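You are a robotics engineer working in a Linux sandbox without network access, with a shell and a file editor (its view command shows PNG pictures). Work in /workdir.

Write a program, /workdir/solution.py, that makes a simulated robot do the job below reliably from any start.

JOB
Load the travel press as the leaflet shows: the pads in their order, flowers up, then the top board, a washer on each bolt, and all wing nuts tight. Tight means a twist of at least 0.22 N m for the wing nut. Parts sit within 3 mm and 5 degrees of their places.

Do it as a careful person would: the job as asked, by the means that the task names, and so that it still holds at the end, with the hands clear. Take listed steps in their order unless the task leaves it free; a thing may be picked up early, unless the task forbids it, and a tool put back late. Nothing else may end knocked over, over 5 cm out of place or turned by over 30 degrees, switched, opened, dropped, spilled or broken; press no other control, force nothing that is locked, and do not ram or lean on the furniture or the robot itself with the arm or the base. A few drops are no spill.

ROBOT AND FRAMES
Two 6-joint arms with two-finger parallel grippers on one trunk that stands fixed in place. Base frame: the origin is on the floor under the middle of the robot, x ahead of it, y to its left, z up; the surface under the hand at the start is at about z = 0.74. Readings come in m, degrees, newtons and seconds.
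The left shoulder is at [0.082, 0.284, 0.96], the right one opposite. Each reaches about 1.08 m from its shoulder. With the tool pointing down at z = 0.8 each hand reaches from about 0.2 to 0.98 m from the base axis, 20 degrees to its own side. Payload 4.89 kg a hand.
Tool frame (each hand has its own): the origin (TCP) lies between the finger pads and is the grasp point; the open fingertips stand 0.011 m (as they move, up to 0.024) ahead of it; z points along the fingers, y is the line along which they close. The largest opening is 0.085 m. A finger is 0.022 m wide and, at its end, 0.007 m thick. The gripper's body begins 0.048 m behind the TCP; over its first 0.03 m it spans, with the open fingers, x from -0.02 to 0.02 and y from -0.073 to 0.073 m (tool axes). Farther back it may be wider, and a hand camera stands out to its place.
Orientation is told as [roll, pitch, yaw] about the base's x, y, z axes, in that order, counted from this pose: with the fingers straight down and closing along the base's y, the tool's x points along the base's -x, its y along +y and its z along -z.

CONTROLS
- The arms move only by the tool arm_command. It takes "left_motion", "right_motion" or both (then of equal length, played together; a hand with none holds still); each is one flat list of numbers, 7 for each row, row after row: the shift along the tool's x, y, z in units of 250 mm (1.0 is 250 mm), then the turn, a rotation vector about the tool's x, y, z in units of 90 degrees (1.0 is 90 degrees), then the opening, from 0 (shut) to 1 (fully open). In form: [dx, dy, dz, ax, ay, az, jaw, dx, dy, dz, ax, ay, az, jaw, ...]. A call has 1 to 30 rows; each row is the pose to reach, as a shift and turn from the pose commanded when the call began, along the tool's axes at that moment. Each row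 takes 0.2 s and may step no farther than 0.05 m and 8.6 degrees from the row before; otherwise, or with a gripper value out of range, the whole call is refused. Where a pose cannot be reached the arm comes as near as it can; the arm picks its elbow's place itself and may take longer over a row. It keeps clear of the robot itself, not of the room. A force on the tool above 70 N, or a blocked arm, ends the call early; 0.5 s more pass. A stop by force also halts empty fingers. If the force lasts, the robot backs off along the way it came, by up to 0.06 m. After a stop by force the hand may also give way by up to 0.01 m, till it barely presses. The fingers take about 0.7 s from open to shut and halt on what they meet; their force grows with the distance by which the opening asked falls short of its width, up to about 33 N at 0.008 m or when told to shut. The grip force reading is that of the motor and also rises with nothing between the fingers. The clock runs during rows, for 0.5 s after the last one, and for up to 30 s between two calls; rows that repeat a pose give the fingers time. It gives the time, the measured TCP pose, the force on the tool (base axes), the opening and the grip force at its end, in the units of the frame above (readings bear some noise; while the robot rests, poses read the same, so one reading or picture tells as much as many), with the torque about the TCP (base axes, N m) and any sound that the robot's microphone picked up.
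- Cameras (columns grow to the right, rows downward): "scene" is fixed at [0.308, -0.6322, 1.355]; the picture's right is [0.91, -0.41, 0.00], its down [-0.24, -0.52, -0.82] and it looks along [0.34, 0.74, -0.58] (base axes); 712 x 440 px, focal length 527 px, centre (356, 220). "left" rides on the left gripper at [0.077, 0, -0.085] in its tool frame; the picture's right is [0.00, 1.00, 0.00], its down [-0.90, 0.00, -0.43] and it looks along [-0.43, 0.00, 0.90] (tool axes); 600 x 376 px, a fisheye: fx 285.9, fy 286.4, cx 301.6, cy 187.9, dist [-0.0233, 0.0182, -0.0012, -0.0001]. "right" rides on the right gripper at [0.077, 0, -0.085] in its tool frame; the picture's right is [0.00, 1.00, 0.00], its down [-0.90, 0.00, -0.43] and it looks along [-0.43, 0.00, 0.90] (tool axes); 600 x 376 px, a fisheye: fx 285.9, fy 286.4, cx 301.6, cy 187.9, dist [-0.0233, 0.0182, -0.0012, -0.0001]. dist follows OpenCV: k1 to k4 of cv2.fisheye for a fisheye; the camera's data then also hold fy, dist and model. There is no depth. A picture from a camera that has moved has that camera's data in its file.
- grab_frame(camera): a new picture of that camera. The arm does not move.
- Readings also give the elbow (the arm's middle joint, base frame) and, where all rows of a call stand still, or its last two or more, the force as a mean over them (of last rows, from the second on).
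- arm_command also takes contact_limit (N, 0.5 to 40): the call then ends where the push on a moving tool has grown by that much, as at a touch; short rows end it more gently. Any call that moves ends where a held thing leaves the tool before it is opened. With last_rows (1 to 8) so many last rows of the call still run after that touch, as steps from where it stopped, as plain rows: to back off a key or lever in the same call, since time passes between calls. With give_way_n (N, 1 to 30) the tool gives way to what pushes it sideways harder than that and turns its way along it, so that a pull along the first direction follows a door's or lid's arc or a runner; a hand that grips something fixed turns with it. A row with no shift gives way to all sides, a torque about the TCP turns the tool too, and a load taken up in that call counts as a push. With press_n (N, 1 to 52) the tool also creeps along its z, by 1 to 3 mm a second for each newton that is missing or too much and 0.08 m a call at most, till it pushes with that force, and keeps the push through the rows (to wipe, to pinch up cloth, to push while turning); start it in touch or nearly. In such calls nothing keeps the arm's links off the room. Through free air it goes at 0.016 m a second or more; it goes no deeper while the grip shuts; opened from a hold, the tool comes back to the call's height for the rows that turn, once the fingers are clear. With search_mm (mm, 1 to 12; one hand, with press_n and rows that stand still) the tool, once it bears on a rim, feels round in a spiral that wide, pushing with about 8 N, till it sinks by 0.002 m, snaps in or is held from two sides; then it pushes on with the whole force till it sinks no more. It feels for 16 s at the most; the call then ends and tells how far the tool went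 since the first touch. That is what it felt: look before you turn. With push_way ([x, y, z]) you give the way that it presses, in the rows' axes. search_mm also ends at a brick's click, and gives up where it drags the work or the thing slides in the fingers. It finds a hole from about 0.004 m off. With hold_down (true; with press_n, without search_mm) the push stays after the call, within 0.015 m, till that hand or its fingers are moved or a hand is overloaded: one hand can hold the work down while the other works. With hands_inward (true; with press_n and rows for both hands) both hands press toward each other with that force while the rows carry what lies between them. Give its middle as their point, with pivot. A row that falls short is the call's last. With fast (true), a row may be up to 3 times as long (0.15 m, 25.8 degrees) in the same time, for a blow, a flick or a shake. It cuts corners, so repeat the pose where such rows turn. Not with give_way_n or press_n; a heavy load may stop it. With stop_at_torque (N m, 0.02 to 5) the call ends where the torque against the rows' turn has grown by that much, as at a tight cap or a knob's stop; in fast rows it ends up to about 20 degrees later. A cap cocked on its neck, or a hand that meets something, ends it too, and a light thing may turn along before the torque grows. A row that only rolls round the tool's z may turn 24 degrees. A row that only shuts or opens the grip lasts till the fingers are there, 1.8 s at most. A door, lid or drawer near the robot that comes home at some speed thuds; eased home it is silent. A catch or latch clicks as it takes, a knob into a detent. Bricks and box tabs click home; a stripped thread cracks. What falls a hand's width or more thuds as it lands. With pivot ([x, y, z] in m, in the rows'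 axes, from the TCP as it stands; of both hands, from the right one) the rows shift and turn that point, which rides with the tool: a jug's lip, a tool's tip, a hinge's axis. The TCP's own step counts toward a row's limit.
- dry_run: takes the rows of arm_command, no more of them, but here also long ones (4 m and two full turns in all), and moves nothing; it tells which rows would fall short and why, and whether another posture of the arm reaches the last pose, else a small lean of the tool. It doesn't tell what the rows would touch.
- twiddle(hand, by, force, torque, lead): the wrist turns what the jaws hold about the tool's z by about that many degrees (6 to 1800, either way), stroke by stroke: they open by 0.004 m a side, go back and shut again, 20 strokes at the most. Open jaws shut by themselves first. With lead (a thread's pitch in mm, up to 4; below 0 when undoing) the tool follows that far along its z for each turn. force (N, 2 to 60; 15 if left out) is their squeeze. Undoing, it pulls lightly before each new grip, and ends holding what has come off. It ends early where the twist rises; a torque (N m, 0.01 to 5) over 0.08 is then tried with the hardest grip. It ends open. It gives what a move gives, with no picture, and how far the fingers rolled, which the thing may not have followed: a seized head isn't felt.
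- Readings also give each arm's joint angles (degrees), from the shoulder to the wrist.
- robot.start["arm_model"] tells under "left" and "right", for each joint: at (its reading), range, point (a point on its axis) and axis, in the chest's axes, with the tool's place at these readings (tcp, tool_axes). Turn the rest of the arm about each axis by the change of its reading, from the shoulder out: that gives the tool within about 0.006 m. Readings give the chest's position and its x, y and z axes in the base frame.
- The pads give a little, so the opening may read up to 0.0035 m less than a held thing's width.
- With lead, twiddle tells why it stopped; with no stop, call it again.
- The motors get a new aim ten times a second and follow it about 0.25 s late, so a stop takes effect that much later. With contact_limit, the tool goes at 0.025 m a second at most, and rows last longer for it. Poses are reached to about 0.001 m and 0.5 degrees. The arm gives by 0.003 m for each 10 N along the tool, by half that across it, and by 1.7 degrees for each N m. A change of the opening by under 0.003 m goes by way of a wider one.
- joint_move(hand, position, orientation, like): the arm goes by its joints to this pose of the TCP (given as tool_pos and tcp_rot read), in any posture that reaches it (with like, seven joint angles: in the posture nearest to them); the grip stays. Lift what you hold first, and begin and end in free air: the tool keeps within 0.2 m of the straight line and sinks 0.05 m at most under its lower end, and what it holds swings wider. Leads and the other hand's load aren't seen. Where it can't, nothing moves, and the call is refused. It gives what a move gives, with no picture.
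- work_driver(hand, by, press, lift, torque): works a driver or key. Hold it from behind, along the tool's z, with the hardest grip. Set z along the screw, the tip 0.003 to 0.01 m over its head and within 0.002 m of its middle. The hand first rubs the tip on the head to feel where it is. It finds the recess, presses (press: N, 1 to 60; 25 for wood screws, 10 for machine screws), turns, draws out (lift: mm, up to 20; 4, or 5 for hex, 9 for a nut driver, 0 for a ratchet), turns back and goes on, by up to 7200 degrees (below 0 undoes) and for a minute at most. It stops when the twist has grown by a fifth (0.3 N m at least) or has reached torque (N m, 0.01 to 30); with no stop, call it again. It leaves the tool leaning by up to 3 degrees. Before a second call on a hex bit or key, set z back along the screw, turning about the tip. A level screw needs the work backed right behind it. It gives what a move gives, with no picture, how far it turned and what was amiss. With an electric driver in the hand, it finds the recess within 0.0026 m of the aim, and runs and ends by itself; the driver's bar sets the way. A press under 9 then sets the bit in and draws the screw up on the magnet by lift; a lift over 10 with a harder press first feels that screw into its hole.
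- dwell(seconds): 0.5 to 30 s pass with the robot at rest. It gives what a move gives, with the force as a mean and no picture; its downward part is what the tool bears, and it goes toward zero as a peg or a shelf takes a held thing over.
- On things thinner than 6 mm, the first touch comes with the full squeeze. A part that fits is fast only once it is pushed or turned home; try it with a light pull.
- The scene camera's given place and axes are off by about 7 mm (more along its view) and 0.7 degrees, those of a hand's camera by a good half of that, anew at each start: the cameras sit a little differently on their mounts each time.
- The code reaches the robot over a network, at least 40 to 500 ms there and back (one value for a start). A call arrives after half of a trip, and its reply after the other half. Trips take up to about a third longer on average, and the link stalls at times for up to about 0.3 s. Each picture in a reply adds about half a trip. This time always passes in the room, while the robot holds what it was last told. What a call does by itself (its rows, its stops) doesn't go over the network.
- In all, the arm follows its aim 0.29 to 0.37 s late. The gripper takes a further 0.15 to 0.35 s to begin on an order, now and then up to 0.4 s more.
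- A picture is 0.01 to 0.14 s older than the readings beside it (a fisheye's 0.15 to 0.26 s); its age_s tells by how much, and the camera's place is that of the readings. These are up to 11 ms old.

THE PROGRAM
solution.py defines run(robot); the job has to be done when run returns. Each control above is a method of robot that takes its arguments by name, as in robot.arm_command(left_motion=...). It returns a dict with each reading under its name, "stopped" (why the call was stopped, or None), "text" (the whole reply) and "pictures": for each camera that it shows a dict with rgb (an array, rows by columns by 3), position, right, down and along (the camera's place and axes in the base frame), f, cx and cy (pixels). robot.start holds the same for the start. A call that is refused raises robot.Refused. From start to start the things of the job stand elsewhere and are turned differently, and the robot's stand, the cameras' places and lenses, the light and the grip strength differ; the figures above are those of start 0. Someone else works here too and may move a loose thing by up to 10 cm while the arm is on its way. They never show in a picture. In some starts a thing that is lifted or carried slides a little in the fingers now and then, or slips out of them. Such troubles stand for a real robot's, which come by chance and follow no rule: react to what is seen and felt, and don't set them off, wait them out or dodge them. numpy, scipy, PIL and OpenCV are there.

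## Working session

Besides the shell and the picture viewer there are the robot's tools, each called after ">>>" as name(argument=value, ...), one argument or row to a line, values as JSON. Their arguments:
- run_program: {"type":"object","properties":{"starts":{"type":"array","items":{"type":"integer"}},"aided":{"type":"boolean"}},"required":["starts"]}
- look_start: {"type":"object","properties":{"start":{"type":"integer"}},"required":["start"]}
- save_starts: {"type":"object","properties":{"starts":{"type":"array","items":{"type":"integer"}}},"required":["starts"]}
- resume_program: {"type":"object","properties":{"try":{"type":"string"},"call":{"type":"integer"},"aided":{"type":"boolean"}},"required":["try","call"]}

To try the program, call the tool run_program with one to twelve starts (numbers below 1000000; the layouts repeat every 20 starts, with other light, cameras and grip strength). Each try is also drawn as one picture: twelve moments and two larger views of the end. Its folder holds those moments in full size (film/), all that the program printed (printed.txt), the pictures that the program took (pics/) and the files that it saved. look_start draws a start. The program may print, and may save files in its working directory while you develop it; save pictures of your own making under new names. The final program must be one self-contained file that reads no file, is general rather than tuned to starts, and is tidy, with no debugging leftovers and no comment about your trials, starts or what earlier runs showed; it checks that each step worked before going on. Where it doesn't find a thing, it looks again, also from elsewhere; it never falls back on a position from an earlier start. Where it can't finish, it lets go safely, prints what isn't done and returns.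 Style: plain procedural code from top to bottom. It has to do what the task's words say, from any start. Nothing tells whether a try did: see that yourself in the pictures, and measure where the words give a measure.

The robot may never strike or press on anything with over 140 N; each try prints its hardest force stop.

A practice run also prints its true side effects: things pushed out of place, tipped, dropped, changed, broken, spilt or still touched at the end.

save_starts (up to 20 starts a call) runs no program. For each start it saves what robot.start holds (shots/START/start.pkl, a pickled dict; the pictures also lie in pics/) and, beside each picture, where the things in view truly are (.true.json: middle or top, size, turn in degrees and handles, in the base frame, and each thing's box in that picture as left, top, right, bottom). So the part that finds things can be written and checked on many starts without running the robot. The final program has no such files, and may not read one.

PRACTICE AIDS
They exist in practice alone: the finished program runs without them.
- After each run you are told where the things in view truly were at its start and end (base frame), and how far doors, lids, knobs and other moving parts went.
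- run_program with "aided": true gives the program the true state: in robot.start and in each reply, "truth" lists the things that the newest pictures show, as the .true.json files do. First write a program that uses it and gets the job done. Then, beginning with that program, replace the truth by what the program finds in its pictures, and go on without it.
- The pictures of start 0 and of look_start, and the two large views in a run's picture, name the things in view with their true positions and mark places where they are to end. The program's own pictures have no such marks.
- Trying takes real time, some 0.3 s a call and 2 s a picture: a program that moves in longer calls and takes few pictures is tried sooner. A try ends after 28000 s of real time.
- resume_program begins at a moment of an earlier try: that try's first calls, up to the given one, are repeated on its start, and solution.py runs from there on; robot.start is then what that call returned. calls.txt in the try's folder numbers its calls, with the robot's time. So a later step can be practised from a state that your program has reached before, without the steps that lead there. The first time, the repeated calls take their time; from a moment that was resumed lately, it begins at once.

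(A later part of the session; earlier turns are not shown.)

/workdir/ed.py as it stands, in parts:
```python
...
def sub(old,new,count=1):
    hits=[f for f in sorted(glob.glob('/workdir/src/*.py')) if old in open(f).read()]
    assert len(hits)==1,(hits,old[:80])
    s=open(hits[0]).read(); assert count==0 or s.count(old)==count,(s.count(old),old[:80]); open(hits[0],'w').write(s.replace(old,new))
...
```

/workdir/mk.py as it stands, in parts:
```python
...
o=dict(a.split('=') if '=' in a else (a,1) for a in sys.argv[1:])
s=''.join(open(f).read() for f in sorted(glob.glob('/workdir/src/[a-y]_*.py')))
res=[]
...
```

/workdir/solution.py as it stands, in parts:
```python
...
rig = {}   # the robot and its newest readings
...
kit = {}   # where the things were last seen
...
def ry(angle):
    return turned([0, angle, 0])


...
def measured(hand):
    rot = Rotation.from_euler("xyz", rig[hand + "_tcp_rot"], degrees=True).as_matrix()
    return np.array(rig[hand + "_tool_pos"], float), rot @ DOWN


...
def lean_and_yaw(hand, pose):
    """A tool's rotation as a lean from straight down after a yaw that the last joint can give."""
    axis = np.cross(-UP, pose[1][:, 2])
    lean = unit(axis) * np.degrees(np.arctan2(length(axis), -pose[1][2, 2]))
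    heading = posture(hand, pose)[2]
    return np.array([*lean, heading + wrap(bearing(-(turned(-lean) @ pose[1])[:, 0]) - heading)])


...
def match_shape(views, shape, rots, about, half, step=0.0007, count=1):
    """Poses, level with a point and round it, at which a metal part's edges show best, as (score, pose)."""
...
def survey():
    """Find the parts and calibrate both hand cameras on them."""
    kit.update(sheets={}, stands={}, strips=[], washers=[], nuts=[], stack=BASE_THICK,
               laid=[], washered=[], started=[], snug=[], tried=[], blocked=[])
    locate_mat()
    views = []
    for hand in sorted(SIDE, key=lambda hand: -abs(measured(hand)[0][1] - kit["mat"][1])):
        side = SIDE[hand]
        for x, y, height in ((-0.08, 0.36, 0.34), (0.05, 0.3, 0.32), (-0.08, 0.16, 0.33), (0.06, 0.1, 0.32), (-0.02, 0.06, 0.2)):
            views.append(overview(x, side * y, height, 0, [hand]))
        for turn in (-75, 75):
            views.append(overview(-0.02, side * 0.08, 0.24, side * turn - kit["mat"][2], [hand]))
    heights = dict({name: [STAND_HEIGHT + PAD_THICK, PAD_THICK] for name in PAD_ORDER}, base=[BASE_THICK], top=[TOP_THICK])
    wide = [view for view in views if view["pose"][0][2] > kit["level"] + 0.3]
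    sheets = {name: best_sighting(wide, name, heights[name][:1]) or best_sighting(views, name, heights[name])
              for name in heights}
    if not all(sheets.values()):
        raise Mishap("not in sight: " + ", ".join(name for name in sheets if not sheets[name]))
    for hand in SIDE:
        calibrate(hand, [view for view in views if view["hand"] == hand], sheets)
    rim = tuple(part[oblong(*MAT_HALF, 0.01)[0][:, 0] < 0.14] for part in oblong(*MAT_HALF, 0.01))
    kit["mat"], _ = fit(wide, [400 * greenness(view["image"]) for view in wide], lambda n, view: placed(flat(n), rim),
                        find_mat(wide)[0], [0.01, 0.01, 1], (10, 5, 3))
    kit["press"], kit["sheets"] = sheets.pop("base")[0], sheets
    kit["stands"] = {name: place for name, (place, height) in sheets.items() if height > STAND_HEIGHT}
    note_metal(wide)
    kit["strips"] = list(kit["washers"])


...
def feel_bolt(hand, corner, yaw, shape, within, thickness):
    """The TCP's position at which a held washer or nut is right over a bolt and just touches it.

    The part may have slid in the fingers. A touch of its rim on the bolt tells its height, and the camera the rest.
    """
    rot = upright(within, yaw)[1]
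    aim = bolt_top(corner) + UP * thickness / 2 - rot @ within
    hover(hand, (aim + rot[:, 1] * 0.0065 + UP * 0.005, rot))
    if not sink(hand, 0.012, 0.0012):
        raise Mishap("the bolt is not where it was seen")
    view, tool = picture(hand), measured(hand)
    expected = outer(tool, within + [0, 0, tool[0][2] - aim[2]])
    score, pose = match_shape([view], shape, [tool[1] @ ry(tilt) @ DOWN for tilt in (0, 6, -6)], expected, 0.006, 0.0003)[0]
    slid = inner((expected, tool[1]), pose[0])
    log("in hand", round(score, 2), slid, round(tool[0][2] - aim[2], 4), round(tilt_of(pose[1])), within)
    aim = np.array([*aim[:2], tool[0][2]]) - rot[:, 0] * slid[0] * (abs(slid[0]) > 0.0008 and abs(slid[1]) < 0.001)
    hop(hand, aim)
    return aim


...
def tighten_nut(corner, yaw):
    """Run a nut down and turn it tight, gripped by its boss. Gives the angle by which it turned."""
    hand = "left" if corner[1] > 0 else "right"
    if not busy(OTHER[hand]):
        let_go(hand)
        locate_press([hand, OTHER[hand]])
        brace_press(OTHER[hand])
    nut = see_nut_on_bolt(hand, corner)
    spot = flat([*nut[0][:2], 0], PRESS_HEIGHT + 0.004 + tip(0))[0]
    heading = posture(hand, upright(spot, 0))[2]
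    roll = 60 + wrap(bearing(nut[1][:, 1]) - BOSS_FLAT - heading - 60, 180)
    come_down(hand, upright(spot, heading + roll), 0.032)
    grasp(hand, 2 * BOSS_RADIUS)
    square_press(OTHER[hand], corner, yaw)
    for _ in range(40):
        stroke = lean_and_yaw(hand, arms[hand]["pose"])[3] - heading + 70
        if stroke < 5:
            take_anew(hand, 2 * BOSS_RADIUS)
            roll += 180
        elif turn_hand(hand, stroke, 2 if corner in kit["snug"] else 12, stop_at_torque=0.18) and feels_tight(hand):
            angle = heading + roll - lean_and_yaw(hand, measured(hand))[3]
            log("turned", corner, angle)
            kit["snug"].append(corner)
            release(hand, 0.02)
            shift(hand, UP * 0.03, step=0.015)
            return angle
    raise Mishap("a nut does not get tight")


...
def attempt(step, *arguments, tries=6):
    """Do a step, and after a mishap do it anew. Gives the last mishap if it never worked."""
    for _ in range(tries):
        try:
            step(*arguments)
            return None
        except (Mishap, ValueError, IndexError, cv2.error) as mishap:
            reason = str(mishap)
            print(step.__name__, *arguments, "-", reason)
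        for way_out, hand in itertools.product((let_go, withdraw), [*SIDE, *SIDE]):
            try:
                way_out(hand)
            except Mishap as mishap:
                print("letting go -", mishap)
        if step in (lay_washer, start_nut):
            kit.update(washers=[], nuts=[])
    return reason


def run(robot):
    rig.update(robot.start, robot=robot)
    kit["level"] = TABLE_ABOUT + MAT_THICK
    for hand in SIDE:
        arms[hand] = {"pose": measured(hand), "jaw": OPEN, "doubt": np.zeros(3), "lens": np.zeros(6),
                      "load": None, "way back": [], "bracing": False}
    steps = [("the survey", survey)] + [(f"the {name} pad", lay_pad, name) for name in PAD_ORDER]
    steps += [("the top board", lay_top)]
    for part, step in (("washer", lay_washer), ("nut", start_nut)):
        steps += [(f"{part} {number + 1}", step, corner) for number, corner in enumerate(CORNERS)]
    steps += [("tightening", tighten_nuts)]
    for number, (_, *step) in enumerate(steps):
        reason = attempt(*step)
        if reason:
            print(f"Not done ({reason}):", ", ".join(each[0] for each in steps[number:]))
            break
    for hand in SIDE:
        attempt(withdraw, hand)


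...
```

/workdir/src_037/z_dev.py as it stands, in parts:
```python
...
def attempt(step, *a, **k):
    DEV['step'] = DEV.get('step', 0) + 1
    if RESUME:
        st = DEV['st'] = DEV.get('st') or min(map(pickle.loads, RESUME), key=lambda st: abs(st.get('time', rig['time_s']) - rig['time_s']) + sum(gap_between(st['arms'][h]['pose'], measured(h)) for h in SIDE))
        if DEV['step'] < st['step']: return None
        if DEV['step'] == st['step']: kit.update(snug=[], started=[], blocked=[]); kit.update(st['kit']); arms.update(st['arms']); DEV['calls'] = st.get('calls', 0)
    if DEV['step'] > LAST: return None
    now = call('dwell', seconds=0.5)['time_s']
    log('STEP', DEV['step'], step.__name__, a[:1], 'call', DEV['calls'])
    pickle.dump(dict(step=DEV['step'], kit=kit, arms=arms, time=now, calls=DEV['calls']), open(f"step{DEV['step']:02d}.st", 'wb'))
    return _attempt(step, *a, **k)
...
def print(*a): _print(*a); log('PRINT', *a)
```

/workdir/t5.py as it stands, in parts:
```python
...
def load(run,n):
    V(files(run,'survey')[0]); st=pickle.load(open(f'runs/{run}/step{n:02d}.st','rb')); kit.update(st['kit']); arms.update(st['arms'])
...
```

```bash
cd /workdir; sed -n 405,436p runs/037_start121/log.txt | cut -c1-220; echo ...; sed -n 625,675p runs/037_start121/log.txt | cut -c1-220
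```

```text
464 PIC s067_right_look_round.pkl 
466 726.0 start_nut/screw_on/take_nut/locate_part/look_round/look_near/look/travel/steer r [580.6,-340.9,811.4] [0.0,9.8,0.2] [-0.3,0.0,-0.1] T -0.02 o 85.3 0.0  
468 PIC s068_right_look_round.pkl 
   = see_nut [0.6691, [[0.5745, -0.2799, 0.7584], [0.3, -0.8, 173.1]]]  12.5s
470 742.1 start_nut/screw_on/take_nut/pick_up/come_down/travel/steer r [575.2,-279.3,801.6] [-0.1,-0.1,-6.7] [0.1,-0.2,-0.5] T 0.0 o 49.1 0.0  
471 744.3 start_nut/screw_on/take_nut/pick_up/come_down/sink r [575.3,-280.2,777.2] [-0.2,-0.1,-6.7] [0.2,0.7,0.7] T 0.05 o 49.1 0.0  
472 745.2 start_nut/screw_on/take_nut/pick_up/come_down/centre r [575.2,-280.0,777.3] [-0.1,-0.1,-6.7] [-0.1,-0.2,-0.2] T 0.01 o 49.1 0.1  
473 747.2 start_nut/screw_on/take_nut/pick_up/grasp r [575.1,-279.9,777.5] [0.1,-0.2,-6.7] [0.3,-0.9,-1.1] T 0.01 o 38.7 28.0  
474 748.8 start_nut/screw_on/take_nut/pick_up r [574.9,-280.2,807.0] [0.1,-0.2,-6.7] [-0.4,-0.3,-0.5] T -0.02 o 38.7 27.5  | wing[574,-280,789]83,0
475 755.5 start_nut/screw_on/feel_bolt/hover/travel/steer r [549.1,168.7,854.3] [-0.1,0.2,-179.4] [0.0,-0.4,-0.6] T -0.01 o 38.7 27.7  | wing[550,169,836]-90,0
476 756.5 start_nut/screw_on/feel_bolt/hover/centre r [549.8,169.4,854.2] [-0.1,0.2,-179.4] [0.1,0.1,0.2] T 0.0 o 38.7 27.8  | wing[551,170,836]-90,0
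477 758.3 start_nut/screw_on/feel_bolt/hover/sink r [550.1,169.3,838.8] [-0.1,0.2,-179.4] [-0.2,-1.0,-0.6] T 0.0 o 38.7 27.7  | wing[551,170,820]-90,0
478 760.2 start_nut/screw_on/feel_bolt/sink r [549.5,170.3,833.2] [-0.1,0.2,-179.4] [0.2,0.7,0.1] T 0.01 o 38.7 27.9 >> TOUCH | wing[551,170,815]-90,0
480 PIC s069_right_feel_bolt.pkl 
in hand 0.46 [0.0003 0.     0.    ] -0.0003 0 [ 0.0007 -0.      0.0185]
481 763.0 start_nut/screw_on/feel_bolt/hop r [548.7,175.9,835.3] [-0.1,0.2,-179.4] [-0.5,0.7,0.4] T 0.02 o 38.7 27.9  | wing[550,176,817]-90,0
   = feel_bolt [0.5499, 0.176, 0.8332]  0.3s
482 764.0 start_nut/screw_on/seat/centre r [549.7,176.5,835.1] [-0.1,0.2,-179.4] [-1.3,0.2,-1.0] T -0.01 o 38.7 27.8  | wing[551,176,817]-90,0
483 765.7 start_nut/screw_on/seat/sink r [550.0,176.4,833.0] [-0.1,0.2,-179.4] [0.1,-0.1,0.8] T -0.01 o 38.7 27.9 >> TOUCH | green[603,124,766]-91,0 yello[604,120,770]-91,0 blue[604,120,778]-92,0 white[604,122,782]-92,0 
484 770.8 start_nut/screw_on/seat/turn_hand r [549.8,175.9,832.6] [0.1,0.1,-79.5] [0.4,-0.5,1.9] T 0.01 o 38.7 27.9  | yello[603,120,770]-91,0 wing[550,177,814]10,3
485 772.1 start_nut/screw_on/seat r [550.0,175.9,834.5] [0.2,0.0,-79.3] [0.0,-0.3,0.8] T 0.01 o 38.7 28.0  | wing[550,177,816]10,3
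486 776.5 start_nut/screw_on/seat/turn_hand r [550.0,175.9,834.7] [-0.3,0.1,-179.6] [-0.5,0.3,-0.8] T 0.0 o 38.7 27.5  | wing[551,176,816]-90,3
487 777.7 start_nut/screw_on/seat/hop r [550.7,175.5,837.2] [-0.3,0.2,-179.6] [-0.4,-0.1,-1.3] T -0.03 o 38.7 28.6  | wing[552,176,819]-90,3
488 779.4 start_nut/screw_on/seat/sink r [550.5,175.7,833.4] [-0.3,0.2,-179.6] [0.2,-0.8,0.3] T 0.03 o 38.7 28.0 >> TOUCH | green[604,123,766]-91,0 yello[604,119,770]-91,0 top[605,122,800]-91,0 washe[551,175,795]-92,0 wa
489 784.6 start_nut/screw_on/seat/turn_hand r [550.8,175.8,832.9] [0.1,0.1,-79.4] [-1.7,-3.2,3.4] T 0.03 o 38.7 27.5  | wing[659,174,808]-174,0 wing[551,176,814]10,3
490 785.7 start_nut/screw_on/seat r [550.1,177.1,834.6] [0.1,0.1,-79.3] [-0.1,-0.1,0.4] T -0.03 o 38.7 27.1  | wing[550,178,816]10,3
491 790.1 start_nut/screw_on/seat/turn_hand r [550.7,176.5,834.6] [-0.3,0.3,-179.4] [0.6,0.7,-0.4] T 0.02 o 38.7 27.5  | wing[551,177,816]-90,3
PRINT start_nut (-1, 1) - it does not go over the bolt
492 797.0 let_go/travel/steer r [576.0,-279.5,933.9] [-0.3,-0.3,-6.7] [0.2,0.4,-0.4] T -0.01 o 38.7 27.6  | wing[575,-280,915]83,4
493 799.2 let_go/travel/steer r [575.8,-280.3,797.9] [0.2,-0.5,-6.7] [-0.5,-1.0,0.3] T -0.03 o 38.7 27.7  | wing[575,-280,779]83,4
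494 801.5 let_go/sink r [575.7,-280.3,778.5] [0.2,-0.5,-6.7] [-1.4,0.3,0.3] T 0.02 o 38.7 27.8 >> TOUCH | wing[575,-280,760]83,4
495 802.9 let_go r [575.7,-280.3,778.5] [0.2,-0.5,-6.7] [0.3,0.8,0.4] T 0.02 o 48.6 0.1  | wing[576,-280,759]83,0
...
726 PIC s100_left_locate_press.pkl 
   = see_press True [0.6038, 0.1214, -1.0727] 0.5s
729 1293.6 tighten_nuts/tighten_nut/brace_press/travel/make_room/steer l [461.6,520.1,1000.2] [0.3,0.5,-0.4] [0.0,0.5,-0.5] T 0.01 o 85.2 0.0  
730 1297.9 tighten_nuts/tighten_nut/brace_press/travel/steer r [501.0,61.1,840.7] [48.3,-0.2,-46.1] [-0.3,-0.4,-0.8] T -0.01 o 0.0 15.5  
731 1301.5 tighten_nuts/tighten_nut/brace_press/sink r [503.4,61.3,772.2] [48.3,-0.2,-46.1] [0.3,-0.2,0.3] T 0.01 o 0.0 15.4  
733 1305.6 tighten_nuts/tighten_nut/see_nut_on_bolt/look_near/look/travel/steer l [718.2,124.3,877.6] [0.1,0.7,-39.9] [-0.3,-0.7,0.0] T 0.0 o 85.2 0.1  
735 PIC s101_left_see_nut_on_bolt.pkl 
nut on 0.651990532875061 [-0.001 -0.001  0.   ]
736 1309.8 tighten_nuts/tighten_nut/come_down/travel/steer l [657.9,175.0,844.9] [0.1,0.2,-15.6] [0.7,-0.1,0.3] T -0.03 o 31.6 0.0  
737 1310.7 tighten_nuts/tighten_nut/come_down/centre l [658.8,174.3,845.1] [0.1,0.2,-15.1] [0.6,0.7,-0.4] T 0.01 o 31.6 0.1  
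738 1312.9 tighten_nuts/tighten_nut/come_down/sink l [658.2,173.8,820.2] [0.1,0.2,-15.1] [0.0,-1.1,0.3] T -0.03 o 31.6 0.1  
739 1313.8 tighten_nuts/tighten_nut/come_down/centre l [658.3,173.5,821.9] [0.1,0.2,-15.1] [0.6,0.5,0.2] T -0.01 o 31.6 0.0  
740 1315.4 tighten_nuts/tighten_nut/grasp l [658.4,173.6,822.0] [0.1,0.2,-15.1] [-0.2,1.3,0.1] T -0.03 o 14.4 27.4  
741 1316.9 tighten_nuts/tighten_nut/square_press r [510.2,61.0,771.6] [48.3,-0.2,-46.1] [-1.5,1.0,0.6] T 0.02 o 0.0 15.0  
742 1318.9 tighten_nuts/tighten_nut/turn_hand l [659.2,173.7,821.9] [0.0,0.5,-80.4] [0.7,-0.3,0.2] T 0.05 o 14.4 28.2  | pink[605,120,774]-91,0 blue[605,120,778]-92,0 white[605,121,782]-92,0 washe[552,175,795]-92,0 washe
743 1323.5 tighten_nuts/tighten_nut/take_anew l [659.1,174.1,821.5] [0.4,-0.5,99.2] [0.5,1.5,0.2] T 0.04 o 14.4 27.8  | blue[605,120,778]-91,0 white[605,122,782]-92,0 washe[550,68,795]-90,0 washe[660,174,795]-92,0
744 1328.1 tighten_nuts/tighten_nut/turn_hand l [658.3,173.5,821.6] [0.1,0.4,-80.6] [-0.2,-0.3,-0.6] T 0.04 o 14.4 28.3  | green[604,123,766]-90,0 white[605,122,782]-91,0 washe[657,66,795]-90,0 washe[551,175,795]-91,0 wa
745 1333.8 tighten_nuts/tighten_nut/take_anew l [658.8,173.3,823.0] [0.2,-0.3,99.2] [-0.4,0.8,3.5] T 0.01 o 14.4 27.6  | washe[659,174,795]-91,0 wing[659,174,807]-58,0 wing[551,175,808]11,0
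746 1337.6 tighten_nuts/tighten_nut/turn_hand l [658.6,174.8,822.4] [0.0,0.5,-80.5] [1.2,2.8,-0.4] T 0.01 o 14.4 27.3  | wing[659,174,806]122,0
747 1342.2 tighten_nuts/tighten_nut/take_anew l [658.8,174.0,822.2] [0.4,-0.3,99.3] [-0.5,-0.7,-0.6] T -0.06 o 14.4 27.2  | washe[552,175,795]-91,0 wing[551,176,808]11,0
748 1346.4 tighten_nuts/tighten_nut/turn_hand l [658.8,174.3,821.7] [0.1,0.4,-54.1] [0.2,-0.5,-0.6] T 0.04 o 14.4 27.9 >> stopped in row 14 (left hand): the torque grew by the amount asked; the commanded pose is now the 
749 1347.3 tighten_nuts/tighten_nut/feels_tight/turn_hand l [659.0,174.3,821.6] [0.2,0.4,-55.6] [-0.6,-0.1,0.7] T -0.04 o 14.4 27.8  | yello[605,120,770]-91,0 washe[657,67,795]-93,1 washe[551,175,796]-90,1 washe[549,68,7
750 1348.4 tighten_nuts/tighten_nut/turn_hand l [659.1,174.3,821.5] [0.3,0.3,-62.9] [-3.5,2.7,9.5] T -0.02 o 14.4 28.2 >> stopped in row 3 (left hand): the torque grew by the amount asked; the commanded pose is now the m
751 1349.4 tighten_nuts/tighten_nut/feels_tight/turn_hand l [659.2,174.4,821.5] [0.2,0.4,-63.4] [1.2,-1.4,-0.8] T 0.04 o 14.4 27.8  | white[605,122,782]-91,1 top[605,123,800]-91,1 washe[657,67,796]-96,2 washe[552,176,795
752 1350.4 tighten_nuts/tighten_nut/turn_hand l [659.4,174.1,821.4] [0.2,0.3,-69.3] [1.8,-0.2,0.0] T 0.13 o 14.4 28.1 >> stopped in row 2 (left hand): the torque grew by the amount asked; the commanded pose is now the me
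753 1351.4 tighten_nuts/tighten_nut/feels_tight/turn_hand l [659.5,174.2,821.4] [0.2,0.3,-70.4] [0.9,-0.3,-0.4] T 0.05 o 14.4 28.0  | white[605,123,782]-92,1 washe[657,67,796]-99,0 washe[549,69,796]-86,0 wing[659,175,806
754 1352.3 tighten_nuts/tighten_nut/turn_hand l [659.9,174.1,821.3] [0.2,0.2,-79.6] [-0.3,0.2,0.5] T 0.12 o 14.6 28.3  | yello[605,120,770]-92,0 top[605,123,800]-92,1 washe[657,67,796]-98,2 washe[552,177,796]-92,2 washe[
755 1356.7 tighten_nuts/tighten_nut/take_anew l [659.4,174.8,821.1] [-0.2,-0.4,100.3] [2.5,0.3,0.3] T 0.02 o 38.7 27.9  | white[605,123,782]-92,0 washe[657,67,795]-99,0 washe[552,176,795]-93,0 washe[550,69,795]-85,0 wing
756 1358.0 tighten_nuts/tighten_nut/take_anew/release l [658.9,173.7,821.0] [-0.2,-0.4,99.8] [-0.6,0.6,0.6] T -0.02 o 48.5 0.1  | washe[552,176,795]-94,0 washe[549,68,795]-85,0 wing[659,175,806]10,0
PRINT tighten_nuts - the fingers lost the nut's wings
757 1359.6 let_go l [661.2,174.4,884.9] [-0.2,-0.4,99.8] [-0.2,-0.5,0.1] T -0.02 o 48.5 0.2  | wing[659,175,806]14,0
758 1360.8 let_go r [502.8,61.0,771.8] [48.3,-0.2,-46.1] [-0.1,0.0,0.4] T -0.01 o 0.0 15.2  | washe[657,67,795]-100,0 washe[552,176,795]-95,0 wing[659,175,806]15,0
759 1362.7 let_go r [501.9,60.2,883.9] [48.2,-0.2,-46.1] [-0.5,-0.5,-0.3] T 0.02 o 0.0 15.4  | washe[549,69,795]-85,0 wing[659,175,806]16,0
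760 1366.9 withdraw/travel/steer l [455.3,518.5,998.8] [0.2,-0.1,0.4] [-0.1,0.1,0.6] T 0.01 o 85.1 0.0  
761 1371.4 withdraw/travel/steer r [459.9,-520.3,999.4] [0.0,-0.5,-0.3] [0.5,0.8,0.5] T 0.0 o 85.2 0.1  
763 1375.5 tighten_nuts/tighten_nut/locate_press/look_near/look/travel/steer l [632.2,74.6,897.8] [0.0,14.1,-59.3] [0.1,0.3,-0.1] T 0.0 o 85.1 0.0  
765 PIC s102_left_locate_press.pkl 
   = see_press True [0.6039, 0.1221, -1.054] 0.4s
768 1381.3 tighten_nuts/tighten_nut/brace_press/travel/make_room/steer l [456.9,517.6,997.7] [-0.1,-0.2,0.4] [0.6,0.6,0.0] T 0.02 o 85.1 0.2  
769 1385.7 tighten_nuts/tighten_nut/brace_press/travel/steer r [502.5,61.5,841.1] [48.1,-0.1,-46.0] [0.0,0.7,-0.2] T -0.02 o 0.0 22.4  
770 1389.2 tighten_nuts/tighten_nut/brace_press/sink r [502.8,61.7,771.8] [48.1,-0.1,-46.0] [0.1,0.1,0.6] T 0.01 o 0.0 22.4  
772 1393.3 tighten_nuts/tighten_nut/see_nut_on_bolt/look_near/look/travel/steer l [718.7,127.8,880.6] [-0.1,0.0,-39.5] [0.4,0.3,-0.3] T -0.01 o 85.1 0.1  
774 PIC s103_left_see_nut_on_bolt.pkl 
nut on 0.6588095426559448 [ 0.0005 -0.0005  0.    ]
775 1397.6 tighten_nuts/tighten_nut/come_down/travel/steer l [660.6,175.0,845.9] [-0.2,-0.3,-5.5] [0.3,-0.3,-0.5] T 0.01 o 32.0 0.1  
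776 1399.7 tighten_nuts/tighten_nut/come_down/sink l [660.6,175.1,822.0] [-0.2,-0.2,-5.5] [0.7,0.6,0.2] T 0.01 o 32.0 0.0  
777 1401.3 tighten_nuts/tighten_nut/grasp l [660.5,175.0,822.1] [-0.3,-0.2,-5.5] [-1.2,-1.4,1.2] T 0.01 o 14.4 27.7  | washe[657,68,795]-100,0 washe[549,68,796]-85,0
778 1403.2 tighten_nuts/tighten_nut/square_press r [511.1,61.8,771.9] [48.0,-0.1,-46.0] [-2.5,-0.4,0.0] T -0.02 o 0.0 22.6  | washe[657,68,795]-99,0 washe[552,176,795]-97,0
779 1404.5 tighten_nuts/tighten_nut/turn_hand l [660.7,175.1,822.0] [0.1,-0.3,-23.6] [-0.3,0.6,-0.1] T -0.03 o 14.4 28.0 >> stopped in row 4 (left hand): the torque grew by the amount asked; the commanded pose is now the
780 1405.5 tighten_nuts/tighten_nut/feels_tight/turn_hand l [660.5,175.2,822.0] [0.0,-0.3,-24.1] [-0.7,1.4,0.8] T 0.02 o 14.4 28.2  | washe[658,68,795]-99,1 washe[552,176,796]-96,1 washe[550,68,796]-84,0 wing[660,175,806
781 1407.1 tighten_nuts/tighten_nut/turn_hand l [660.8,174.8,821.8] [-0.1,-0.5,-58.9] [-0.3,-0.1,1.8] T -0.05 o 14.4 27.6 >> stopped in row 4 (left hand): the torque grew by the amount asked; the commanded pose is now th
```

```bash
cd /workdir; cat padoff.py; sed -n 200,214p runs/037_start137/log.txt | cut -c1-220; echo; sed -n 478,495p runs/037_start129/log.txt | cut -c1-220
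```

```text
import sys,glob,pickle,numpy as np
for d in sorted(sum((glob.glob(f'runs/{a}*') for a in sys.argv[1:]),[])):
    acc={}
    fs=sorted(glob.glob(d+'/s*.pkl'))
    for k,f in enumerate(fs):
        T=pickle.load(open(f,'rb')).get('truth') or []
        b=[t for t in T if 'press base' in t['name']]
        if not b: continue
        b=b[0]
        for t in T:
            if 'blotting' in t['name'] or 'press top' in t['name']:
                v=(np.array(t['centre'])-b['centre'])[:2]*1000
                if np.hypot(*v)<8: acc.setdefault(t['name'][0],[]).append((k,*v,(t['yaw']-b['yaw']+45)%90-45))
    print(d[5:],*[f"{n}:{np.hypot(*np.mean(np.array(a)[-6:,1:3],0)):.1f}/{np.hypot(*np.mean(np.array(a)[:6,1:3],0)):.1f} {np.mean(np.array(a)[-6:,3]):+.1f}" for n,a in acc.items()],sep='  ')
pad off ([1.9145, -1.5702, 0.2386], np.float64(0.34)) ([1.2039, 1.7725, 0.5114], np.float64(0.25)) ([-1.3988, -0.4869, 0.8751], np.float64(0.45)) ([-1.6989, -1.5575, 0.0644], np.float64(0.37))
232 371.9  l [580.0,166.8,897.5] [0.3,14.1,60.0] [-0.2,0.0,0.2] T 0.03 o 84.9 0.0  
STEP 7 lay_top () call 232
234 375.3 lay_top/locate_sheet/look_down/look_near/look/travel/steer r [668.4,-37.4,897.6] [-0.1,15.1,20.1] [-0.2,0.1,0.0] T 0.02 o 85.2 0.1  
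236 PIC s036_right_look_down.pkl 
   = locate_sheet [[0.62, -0.0549, 0.759], [0.0, 0.0, -0.1]]  1.3s
238 DRY lay_top/fit_top/first_allowed/allowed right hand would fall short: row 11, 12, 13 (row 11: the arm would meet the other arm; short by 0.018 m and 0.0 degrees; no clear posture reaches the last pose from here; it 
239 381.5 lay_top/fit_top/first_allowed/allowed/make_room/steer l [459.8,521.2,999.9] [-0.1,0.2,0.2] [0.0,0.6,0.0] T 0.0 o 84.9 0.1  
241 385.3 lay_top/fit_top/pick_up/come_down/travel/steer r [619.2,-55.8,810.2] [-0.1,0.3,90.0] [0.7,-0.3,-0.6] T 0.01 o 40.0 0.1  | top[596,-37,765]-90,0
242 386.2 lay_top/fit_top/pick_up/come_down/centre r [619.8,-54.7,810.1] [-0.1,0.3,90.0] [0.2,0.8,-0.6] T 0.01 o 40.0 0.0  
243 387.7 lay_top/fit_top/pick_up/come_down/sink r [620.2,-54.6,803.2] [0.0,0.3,90.0] [-0.9,-0.7,1.1] T -0.03 o 40.0 0.1 >> TOUCH 
PRINT lay_top - the fingers met something on the way down
244 389.5 let_go r [619.3,-52.6,884.0] [-0.1,0.3,89.9] [0.6,-0.3,0.6] T 0.01 o 40.0 0.1  
245 393.6 withdraw/travel/steer r [457.8,-518.9,1002.0] [-0.4,0.0,0.1] [-0.1,0.7,-0.2] T 0.03 o 85.0 0.0  
247 398.0 lay_top/locate_sheet/look_down/look_near/look/travel/steer r [668.6,-35.8,895.8] [-0.2,15.0,20.0] [-0.2,-0.5,-0.3] T -0.01 o 85.0 0.0  

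548 1094.0 start_nut/screw_on/take_nut/locate_part/look_round/look_near/look/travel/steer r [541.3,-17.2,811.5] [-0.3,9.9,-59.8] [-0.2,-0.8,0.7] T 0.01 o 85.2 0.0  
550 PIC s078_right_look_round.pkl 
552 1100.3 start_nut/screw_on/take_nut/locate_part/look_round/look_near/look/travel/steer r [572.3,-82.2,811.1] [-0.1,10.1,0.1] [-0.1,0.5,-0.2] T 0.02 o 85.2 0.1  
554 PIC s079_right_look_round.pkl 
   = see_nut [0.5925, [[0.5782, -0.0237, 0.7567], [-105.4, 73.7, 125.2]]]  6.6s
aside right [[0.5729, -0.0301, 0.7748], [-180.0, 25.0, -128.8]] [[0.5856, -0.0328, 0.7674], [180.0, -65.0, 135.0]]
557 1113.9 start_nut/screw_on/take_nut/stand_nut/put_aside/pick_up/come_down/travel/steer r [573.4,-29.5,798.7] [-0.2,-24.7,51.2] [-0.5,0.0,0.3] T -0.01 o 49.1 0.0  
558 1116.1 start_nut/screw_on/take_nut/stand_nut/put_aside/pick_up/come_down/sink r [573.1,-29.5,778.2] [-0.1,-24.7,51.2] [-0.4,-0.2,0.3] T -0.01 o 49.1 0.1  
559 1118.6 start_nut/screw_on/take_nut/stand_nut/put_aside/pick_up/come_down/sink r [573.1,-30.7,773.0] [-0.1,-24.7,51.2] [-0.7,0.7,-0.4] T 0.01 o 49.1 0.0 >> TOUCH 
560 1120.8 start_nut/screw_on/take_nut/stand_nut/put_aside/pick_up/grasp r [572.6,-30.7,774.2] [0.0,-24.9,51.2] [-1.2,-0.6,4.9] T -0.02 o 38.6 34.8  | wing[578,-24,756]-41,90
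561 1122.3 start_nut/screw_on/take_nut/stand_nut/put_aside/pick_up r [572.7,-30.9,782.3] [0.0,-24.8,51.2] [-0.9,-0.1,-0.5] T 0.0 o 0.0 14.7 >> stopped in row 3 (right hand): the held thing left the tool; the commanded po
PRINT start_nut (1, -1) - the part slipped
562 1124.5 let_go r [572.0,-31.1,884.3] [-0.1,-24.8,51.2] [-0.3,0.3,-0.5] T -0.03 o 0.0 28.4  
563 1128.9 withdraw/travel/steer r [460.7,-519.1,1000.2] [0.1,-0.2,0.2] [-0.8,-0.9,-0.2] T 0.01 o 84.9 0.0  
565 1133.5 start_nut/screw_on/take_nut/locate_part/search_metal/locate_bolts/locate_press/look_near/look/travel/steer l [606.1,118.9,867.6] [0.4,13.8,-0.4] [-0.3,-1.3,0.2] T 0.02 o 85.5 0.0  
567 PIC s080_left_locate_press.pkl 
   = see_press True [0.5512, 0.1202, -0.395] 0.6s
569 1139.8 start_nut/screw_on/take_nut/locate_part/search_metal/overview/look_near/look/travel/steer l [665.0,400.1,958.1] [0.1,14.8,0.0] [-0.4,1.4,-0.3] T 0.0 o 85.5 0.1  
```

```bash
cd /workdir; ls shots | tr '\n' ' '; ls shots/0 shots/0/pics; python - <<'E'
import json
for f in ['shots/0/pics/000_scene.true.json']:
    import glob
for f in sorted(glob.glob('shots/0/pics/*true.json'))[:3]:
    d=json.load(open(f)); print(f); 
    L=d if isinstance(d,list) else d.get('things',d)
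    for t in L:
        if 'leaf' in str(t).lower(): print(t)
E
```

```text
0 1 10 11 12 13 14 15 16 17 18 19 2 3 4 5 6 7 8 9 shots/0:
pics
start.pkl

shots/0/pics:
000_left.json
000_left.png
000_left.true.json
000_right.json
000_right.png
000_right.true.json
000_scene.json
000_scene.png
000_scene.true.json
shots/0/pics/000_left.true.json
shots/0/pics/000_right.true.json
shots/0/pics/000_scene.true.json
```

```bash
cd /workdir; python - <<'E'
import cv2,numpy as np
ims=[cv2.imread(f'shots/{i}/pics/000_scene.png') for i in range(20)]
ims=[cv2.resize(im[0:260,300:712],None,fx=1,fy=1) for im in ims]
for i,im in enumerate(ims): cv2.putText(im,str(i),(5,20),0,0.7,(0,0,255),2)
cv2.imwrite('v/leaf_all.png',np.vstack([np.hstack(ims[i:i+4]) for i in range(0,20,4)]))
E
```

```text
(no output)
```

View /workdir/v/leaf_all.png

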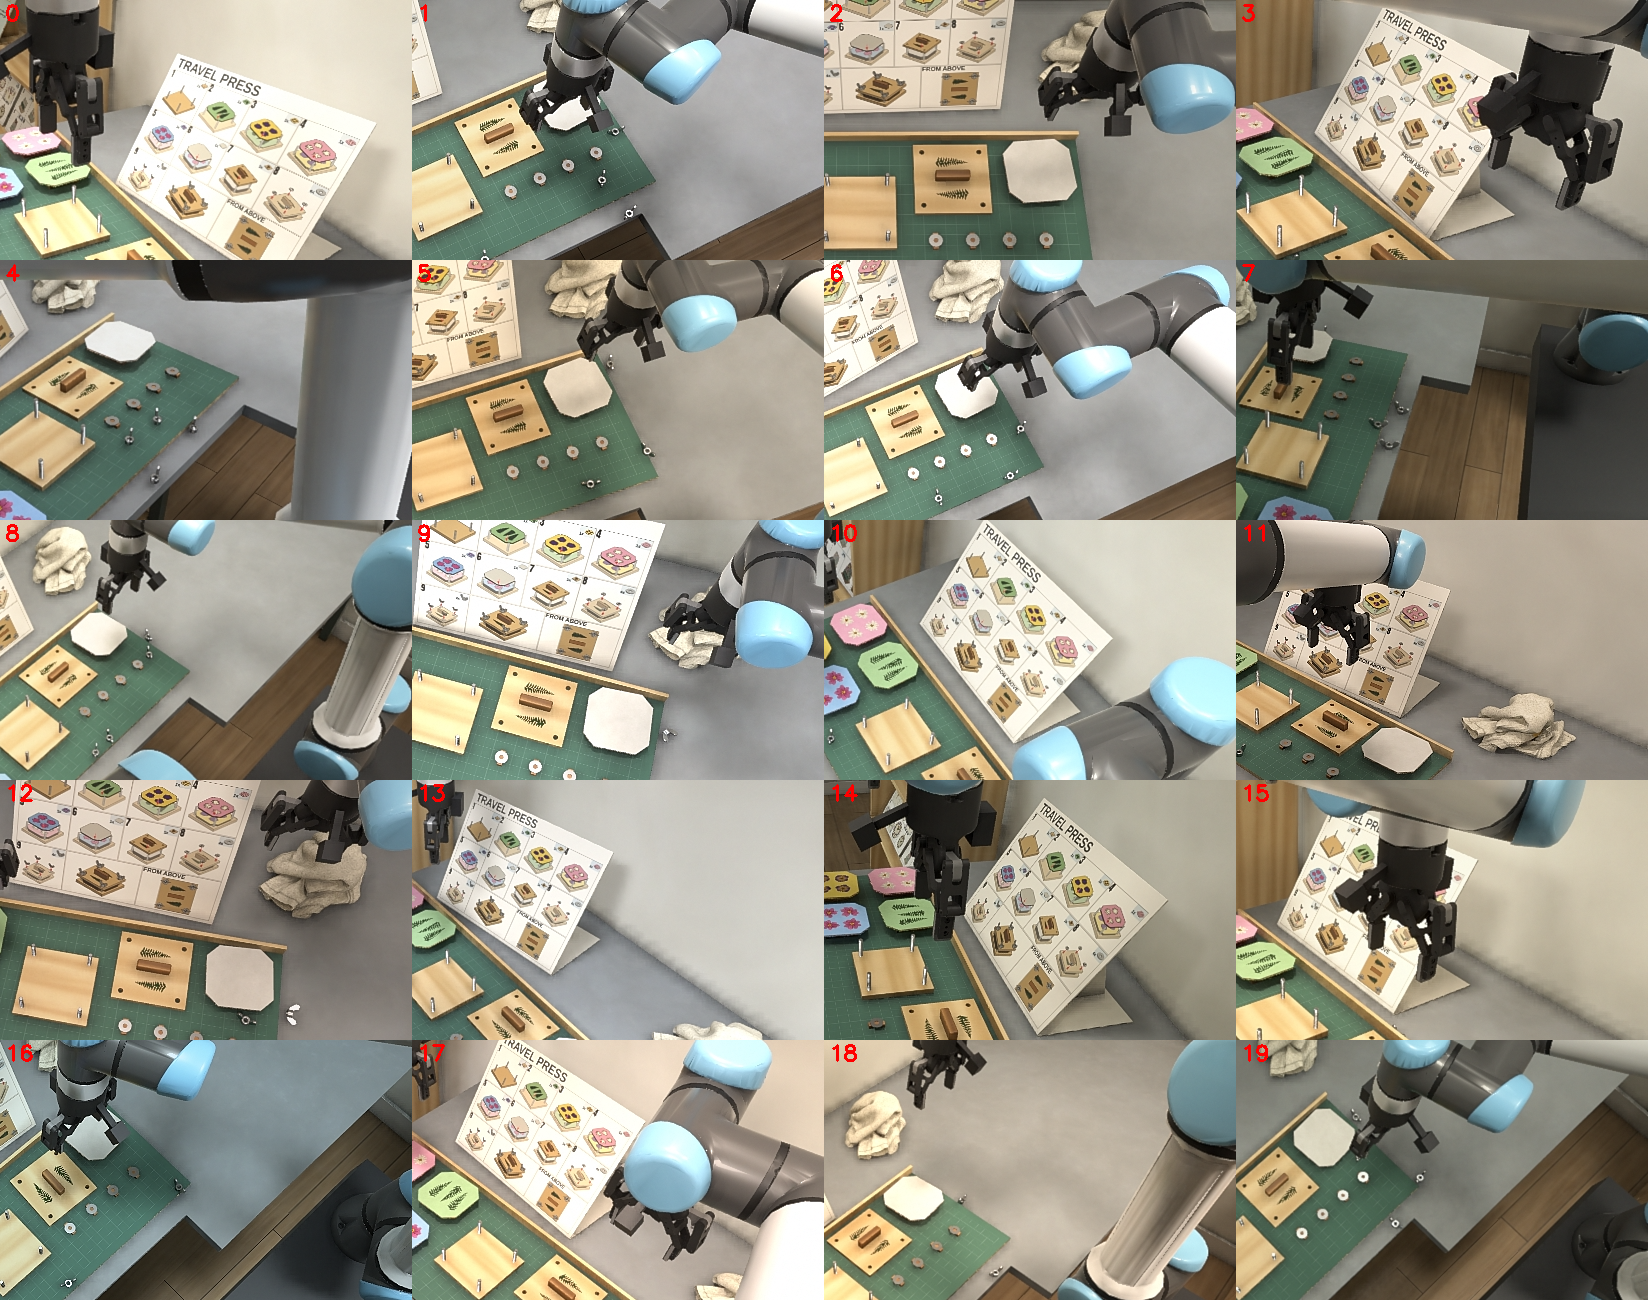

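```bash
cd /workdir; python - <<'E'
import re,glob
for f in glob.glob('src/[a-y]_*.py'):
    s=open(f).read(); t=re.sub(r'(?m)^ +log\(.*\n','',s)
    if t!=s: open(f,'w').write(t)
from ed import sub
sub("    score, pose = match_shape([view], shape, [tool[1] @ ry(tilt)","    _, pose = match_shape([view], shape, [tool[1] @ ry(tilt)")
sub("""            angle = heading + roll - lean_and_yaw(hand, measured(hand))[3]
            kit["snug"].append(corner)
""","""            angle = heading + roll - lean_and_yaw(hand, measured(hand))[3]
            kit["twists"][corner] = rig[hand + "_ft_torque"][2]
""")
sub('corner in kit["snug"]','corner in kit["twists"]')
sub('snug=[], tried','twists={}, tried')
sub("the fingers lost the nut's wings","the fingers lost the nut")
sub("(Mishap, ValueError, IndexError, cv2.error)","(Mishap, ValueError, LookupError, cv2.error)")
sub("""each[0] for each in steps[number:]))
            break
""","""each[0] for each in steps[number:]))
            break
    else:
        print("The press is loaded. Its nuts bore", ", ".join(f"{twist:.2f}" for twist in kit["twists"].values()), "N m.")
""")
E
sed -i 's/kit.update(snug=\[\], /kit.update(twists={}, /' src/z_dev.py
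python mk.py final; diff -r src_037 src; grep -n -i "#\|truth\|open(\|pickle\|start [0-9]\|trial" solution.py; python -m pyflakes solution.py 2>&1 | head; awk '{ if (length($0)>130) c++ } END {print c}' solution.py
```

```text
1826 lines
unused: ['__doc__']
diff -r src_037/d_find.py src/d_find.py
182d181
<     log("fallen", name, brief(about), share)
diff -r src_037/f_survey.py src/f_survey.py
75c75
<                laid=[], washered=[], started=[], snug=[], tried=[], blocked=[])
---
>                laid=[], washered=[], started=[], twists={}, tried=[], blocked=[])
diff -r src_037/g_pads.py src/g_pads.py
78d77
<     log("hold share", best[1])
169d167
<     log("pad off", *[(brief((place - kit["press"]) * [1000, 1000, 1]), round(share, 2)) for place, share in found])
diff -r src_037/h_parts.py src/h_parts.py
92d91
<     log("top in hand", brief(relative(chain(tool, within), best[0])), best[1])
152c151
<     score, pose = match_shape([view], shape, [tool[1] @ ry(tilt) @ DOWN for tilt in (0, 6, -6)], expected, 0.006, 0.0003)[0]
---
>     _, pose = match_shape([view], shape, [tool[1] @ ry(tilt) @ DOWN for tilt in (0, 6, -6)], expected, 0.006, 0.0003)[0]
154d152
<     log("in hand", round(score, 2), slid, round(tool[0][2] - aim[2], 4), round(tilt_of(pose[1])), within)
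206d203
<     log("aside", hand, brief(pose), brief(later))
281d277
<     log("washer on", score)
336c332
<         raise Mishap("the fingers lost the nut's wings")
---
>         raise Mishap("the fingers lost the nut")
374d369
<         log("nut on", score, pose[0] - about)
452c447
<         elif turn_hand(hand, stroke, 2 if corner in kit["snug"] else 12, stop_at_torque=0.18) and feels_tight(hand):
---
>         elif turn_hand(hand, stroke, 2 if corner in kit["twists"] else 12, stop_at_torque=0.18) and feels_tight(hand):
454,455c449
<             log("turned", corner, angle)
<             kit["snug"].append(corner)
---
>             kit["twists"][corner] = rig[hand + "_ft_torque"][2]
diff -r src_037/y_run.py src/y_run.py
33c33
<         except (Mishap, ValueError, IndexError, cv2.error) as mishap:
---
>         except (Mishap, ValueError, LookupError, cv2.error) as mishap:
61a62,63
>     else:
>         print("The press is loaded. Its nuts bore", ", ".join(f"{twist:.2f}" for twist in kit["twists"].values()), "N m.")
diff -r src_037/z_dev.py src/z_dev.py
59c59
<         if DEV['step'] == st['step']: kit.update(snug=[], started=[], blocked=[]); kit.update(st['kit']); arms.update(st['arms']); DEV['calls'] = st.get('calls', 0)
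---
>         if DEV['step'] == st['step']: kit.update(twists={}, started=[], blocked=[]); kit.update(st['kit']); arms.update(st['arms']); DEV['calls'] = st.get('calls', 0)
13:# The kit, and the order of the pads on its leaflet.
25:BOSS_FLAT = 22  # the angle between the wings and a pair of flats on the nut's boss
28:TIGHT = 0.36  # N m at the wrist: the 0.22 asked for, and a margin for the noise of its reading
31:# The robot.
41:rig = {}   # the robot and its newest readings
42:arms = {}  # for each hand: the commanded pose and opening, and its camera's correction
43:kit = {}   # where the things were last seen
50:# ---------------------------------------------------------------- geometry
164:# ---------------------------------------------------------------- the arms
436:# ---------------------------------------------------------------- pictures
570:# ---------------------------------------------------------------- finding things in pictures
798:# ---------------------------------------------------------------- room to move and to look
936:# ---------------------------------------------------------------- taking stock
1103:# ---------------------------------------------------------------- the pads
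1224:        if hold["tilt"] < 30:  # shutting anew from ajar gives the full squeeze, but a steep pad would slide meanwhile
1296:# ---------------------------------------------------------------- the top board and the washers
1579:# ---------------------------------------------------------------- the wing nuts
1761:# ---------------------------------------------------------------- the job
python3.13: No module named pyflakes
7
```

```bash
cd /workdir; cp -r src src_038; cp solution.py sol_038.py.txt; grep -n "snug" solution.py
```

```text
(no output)
```

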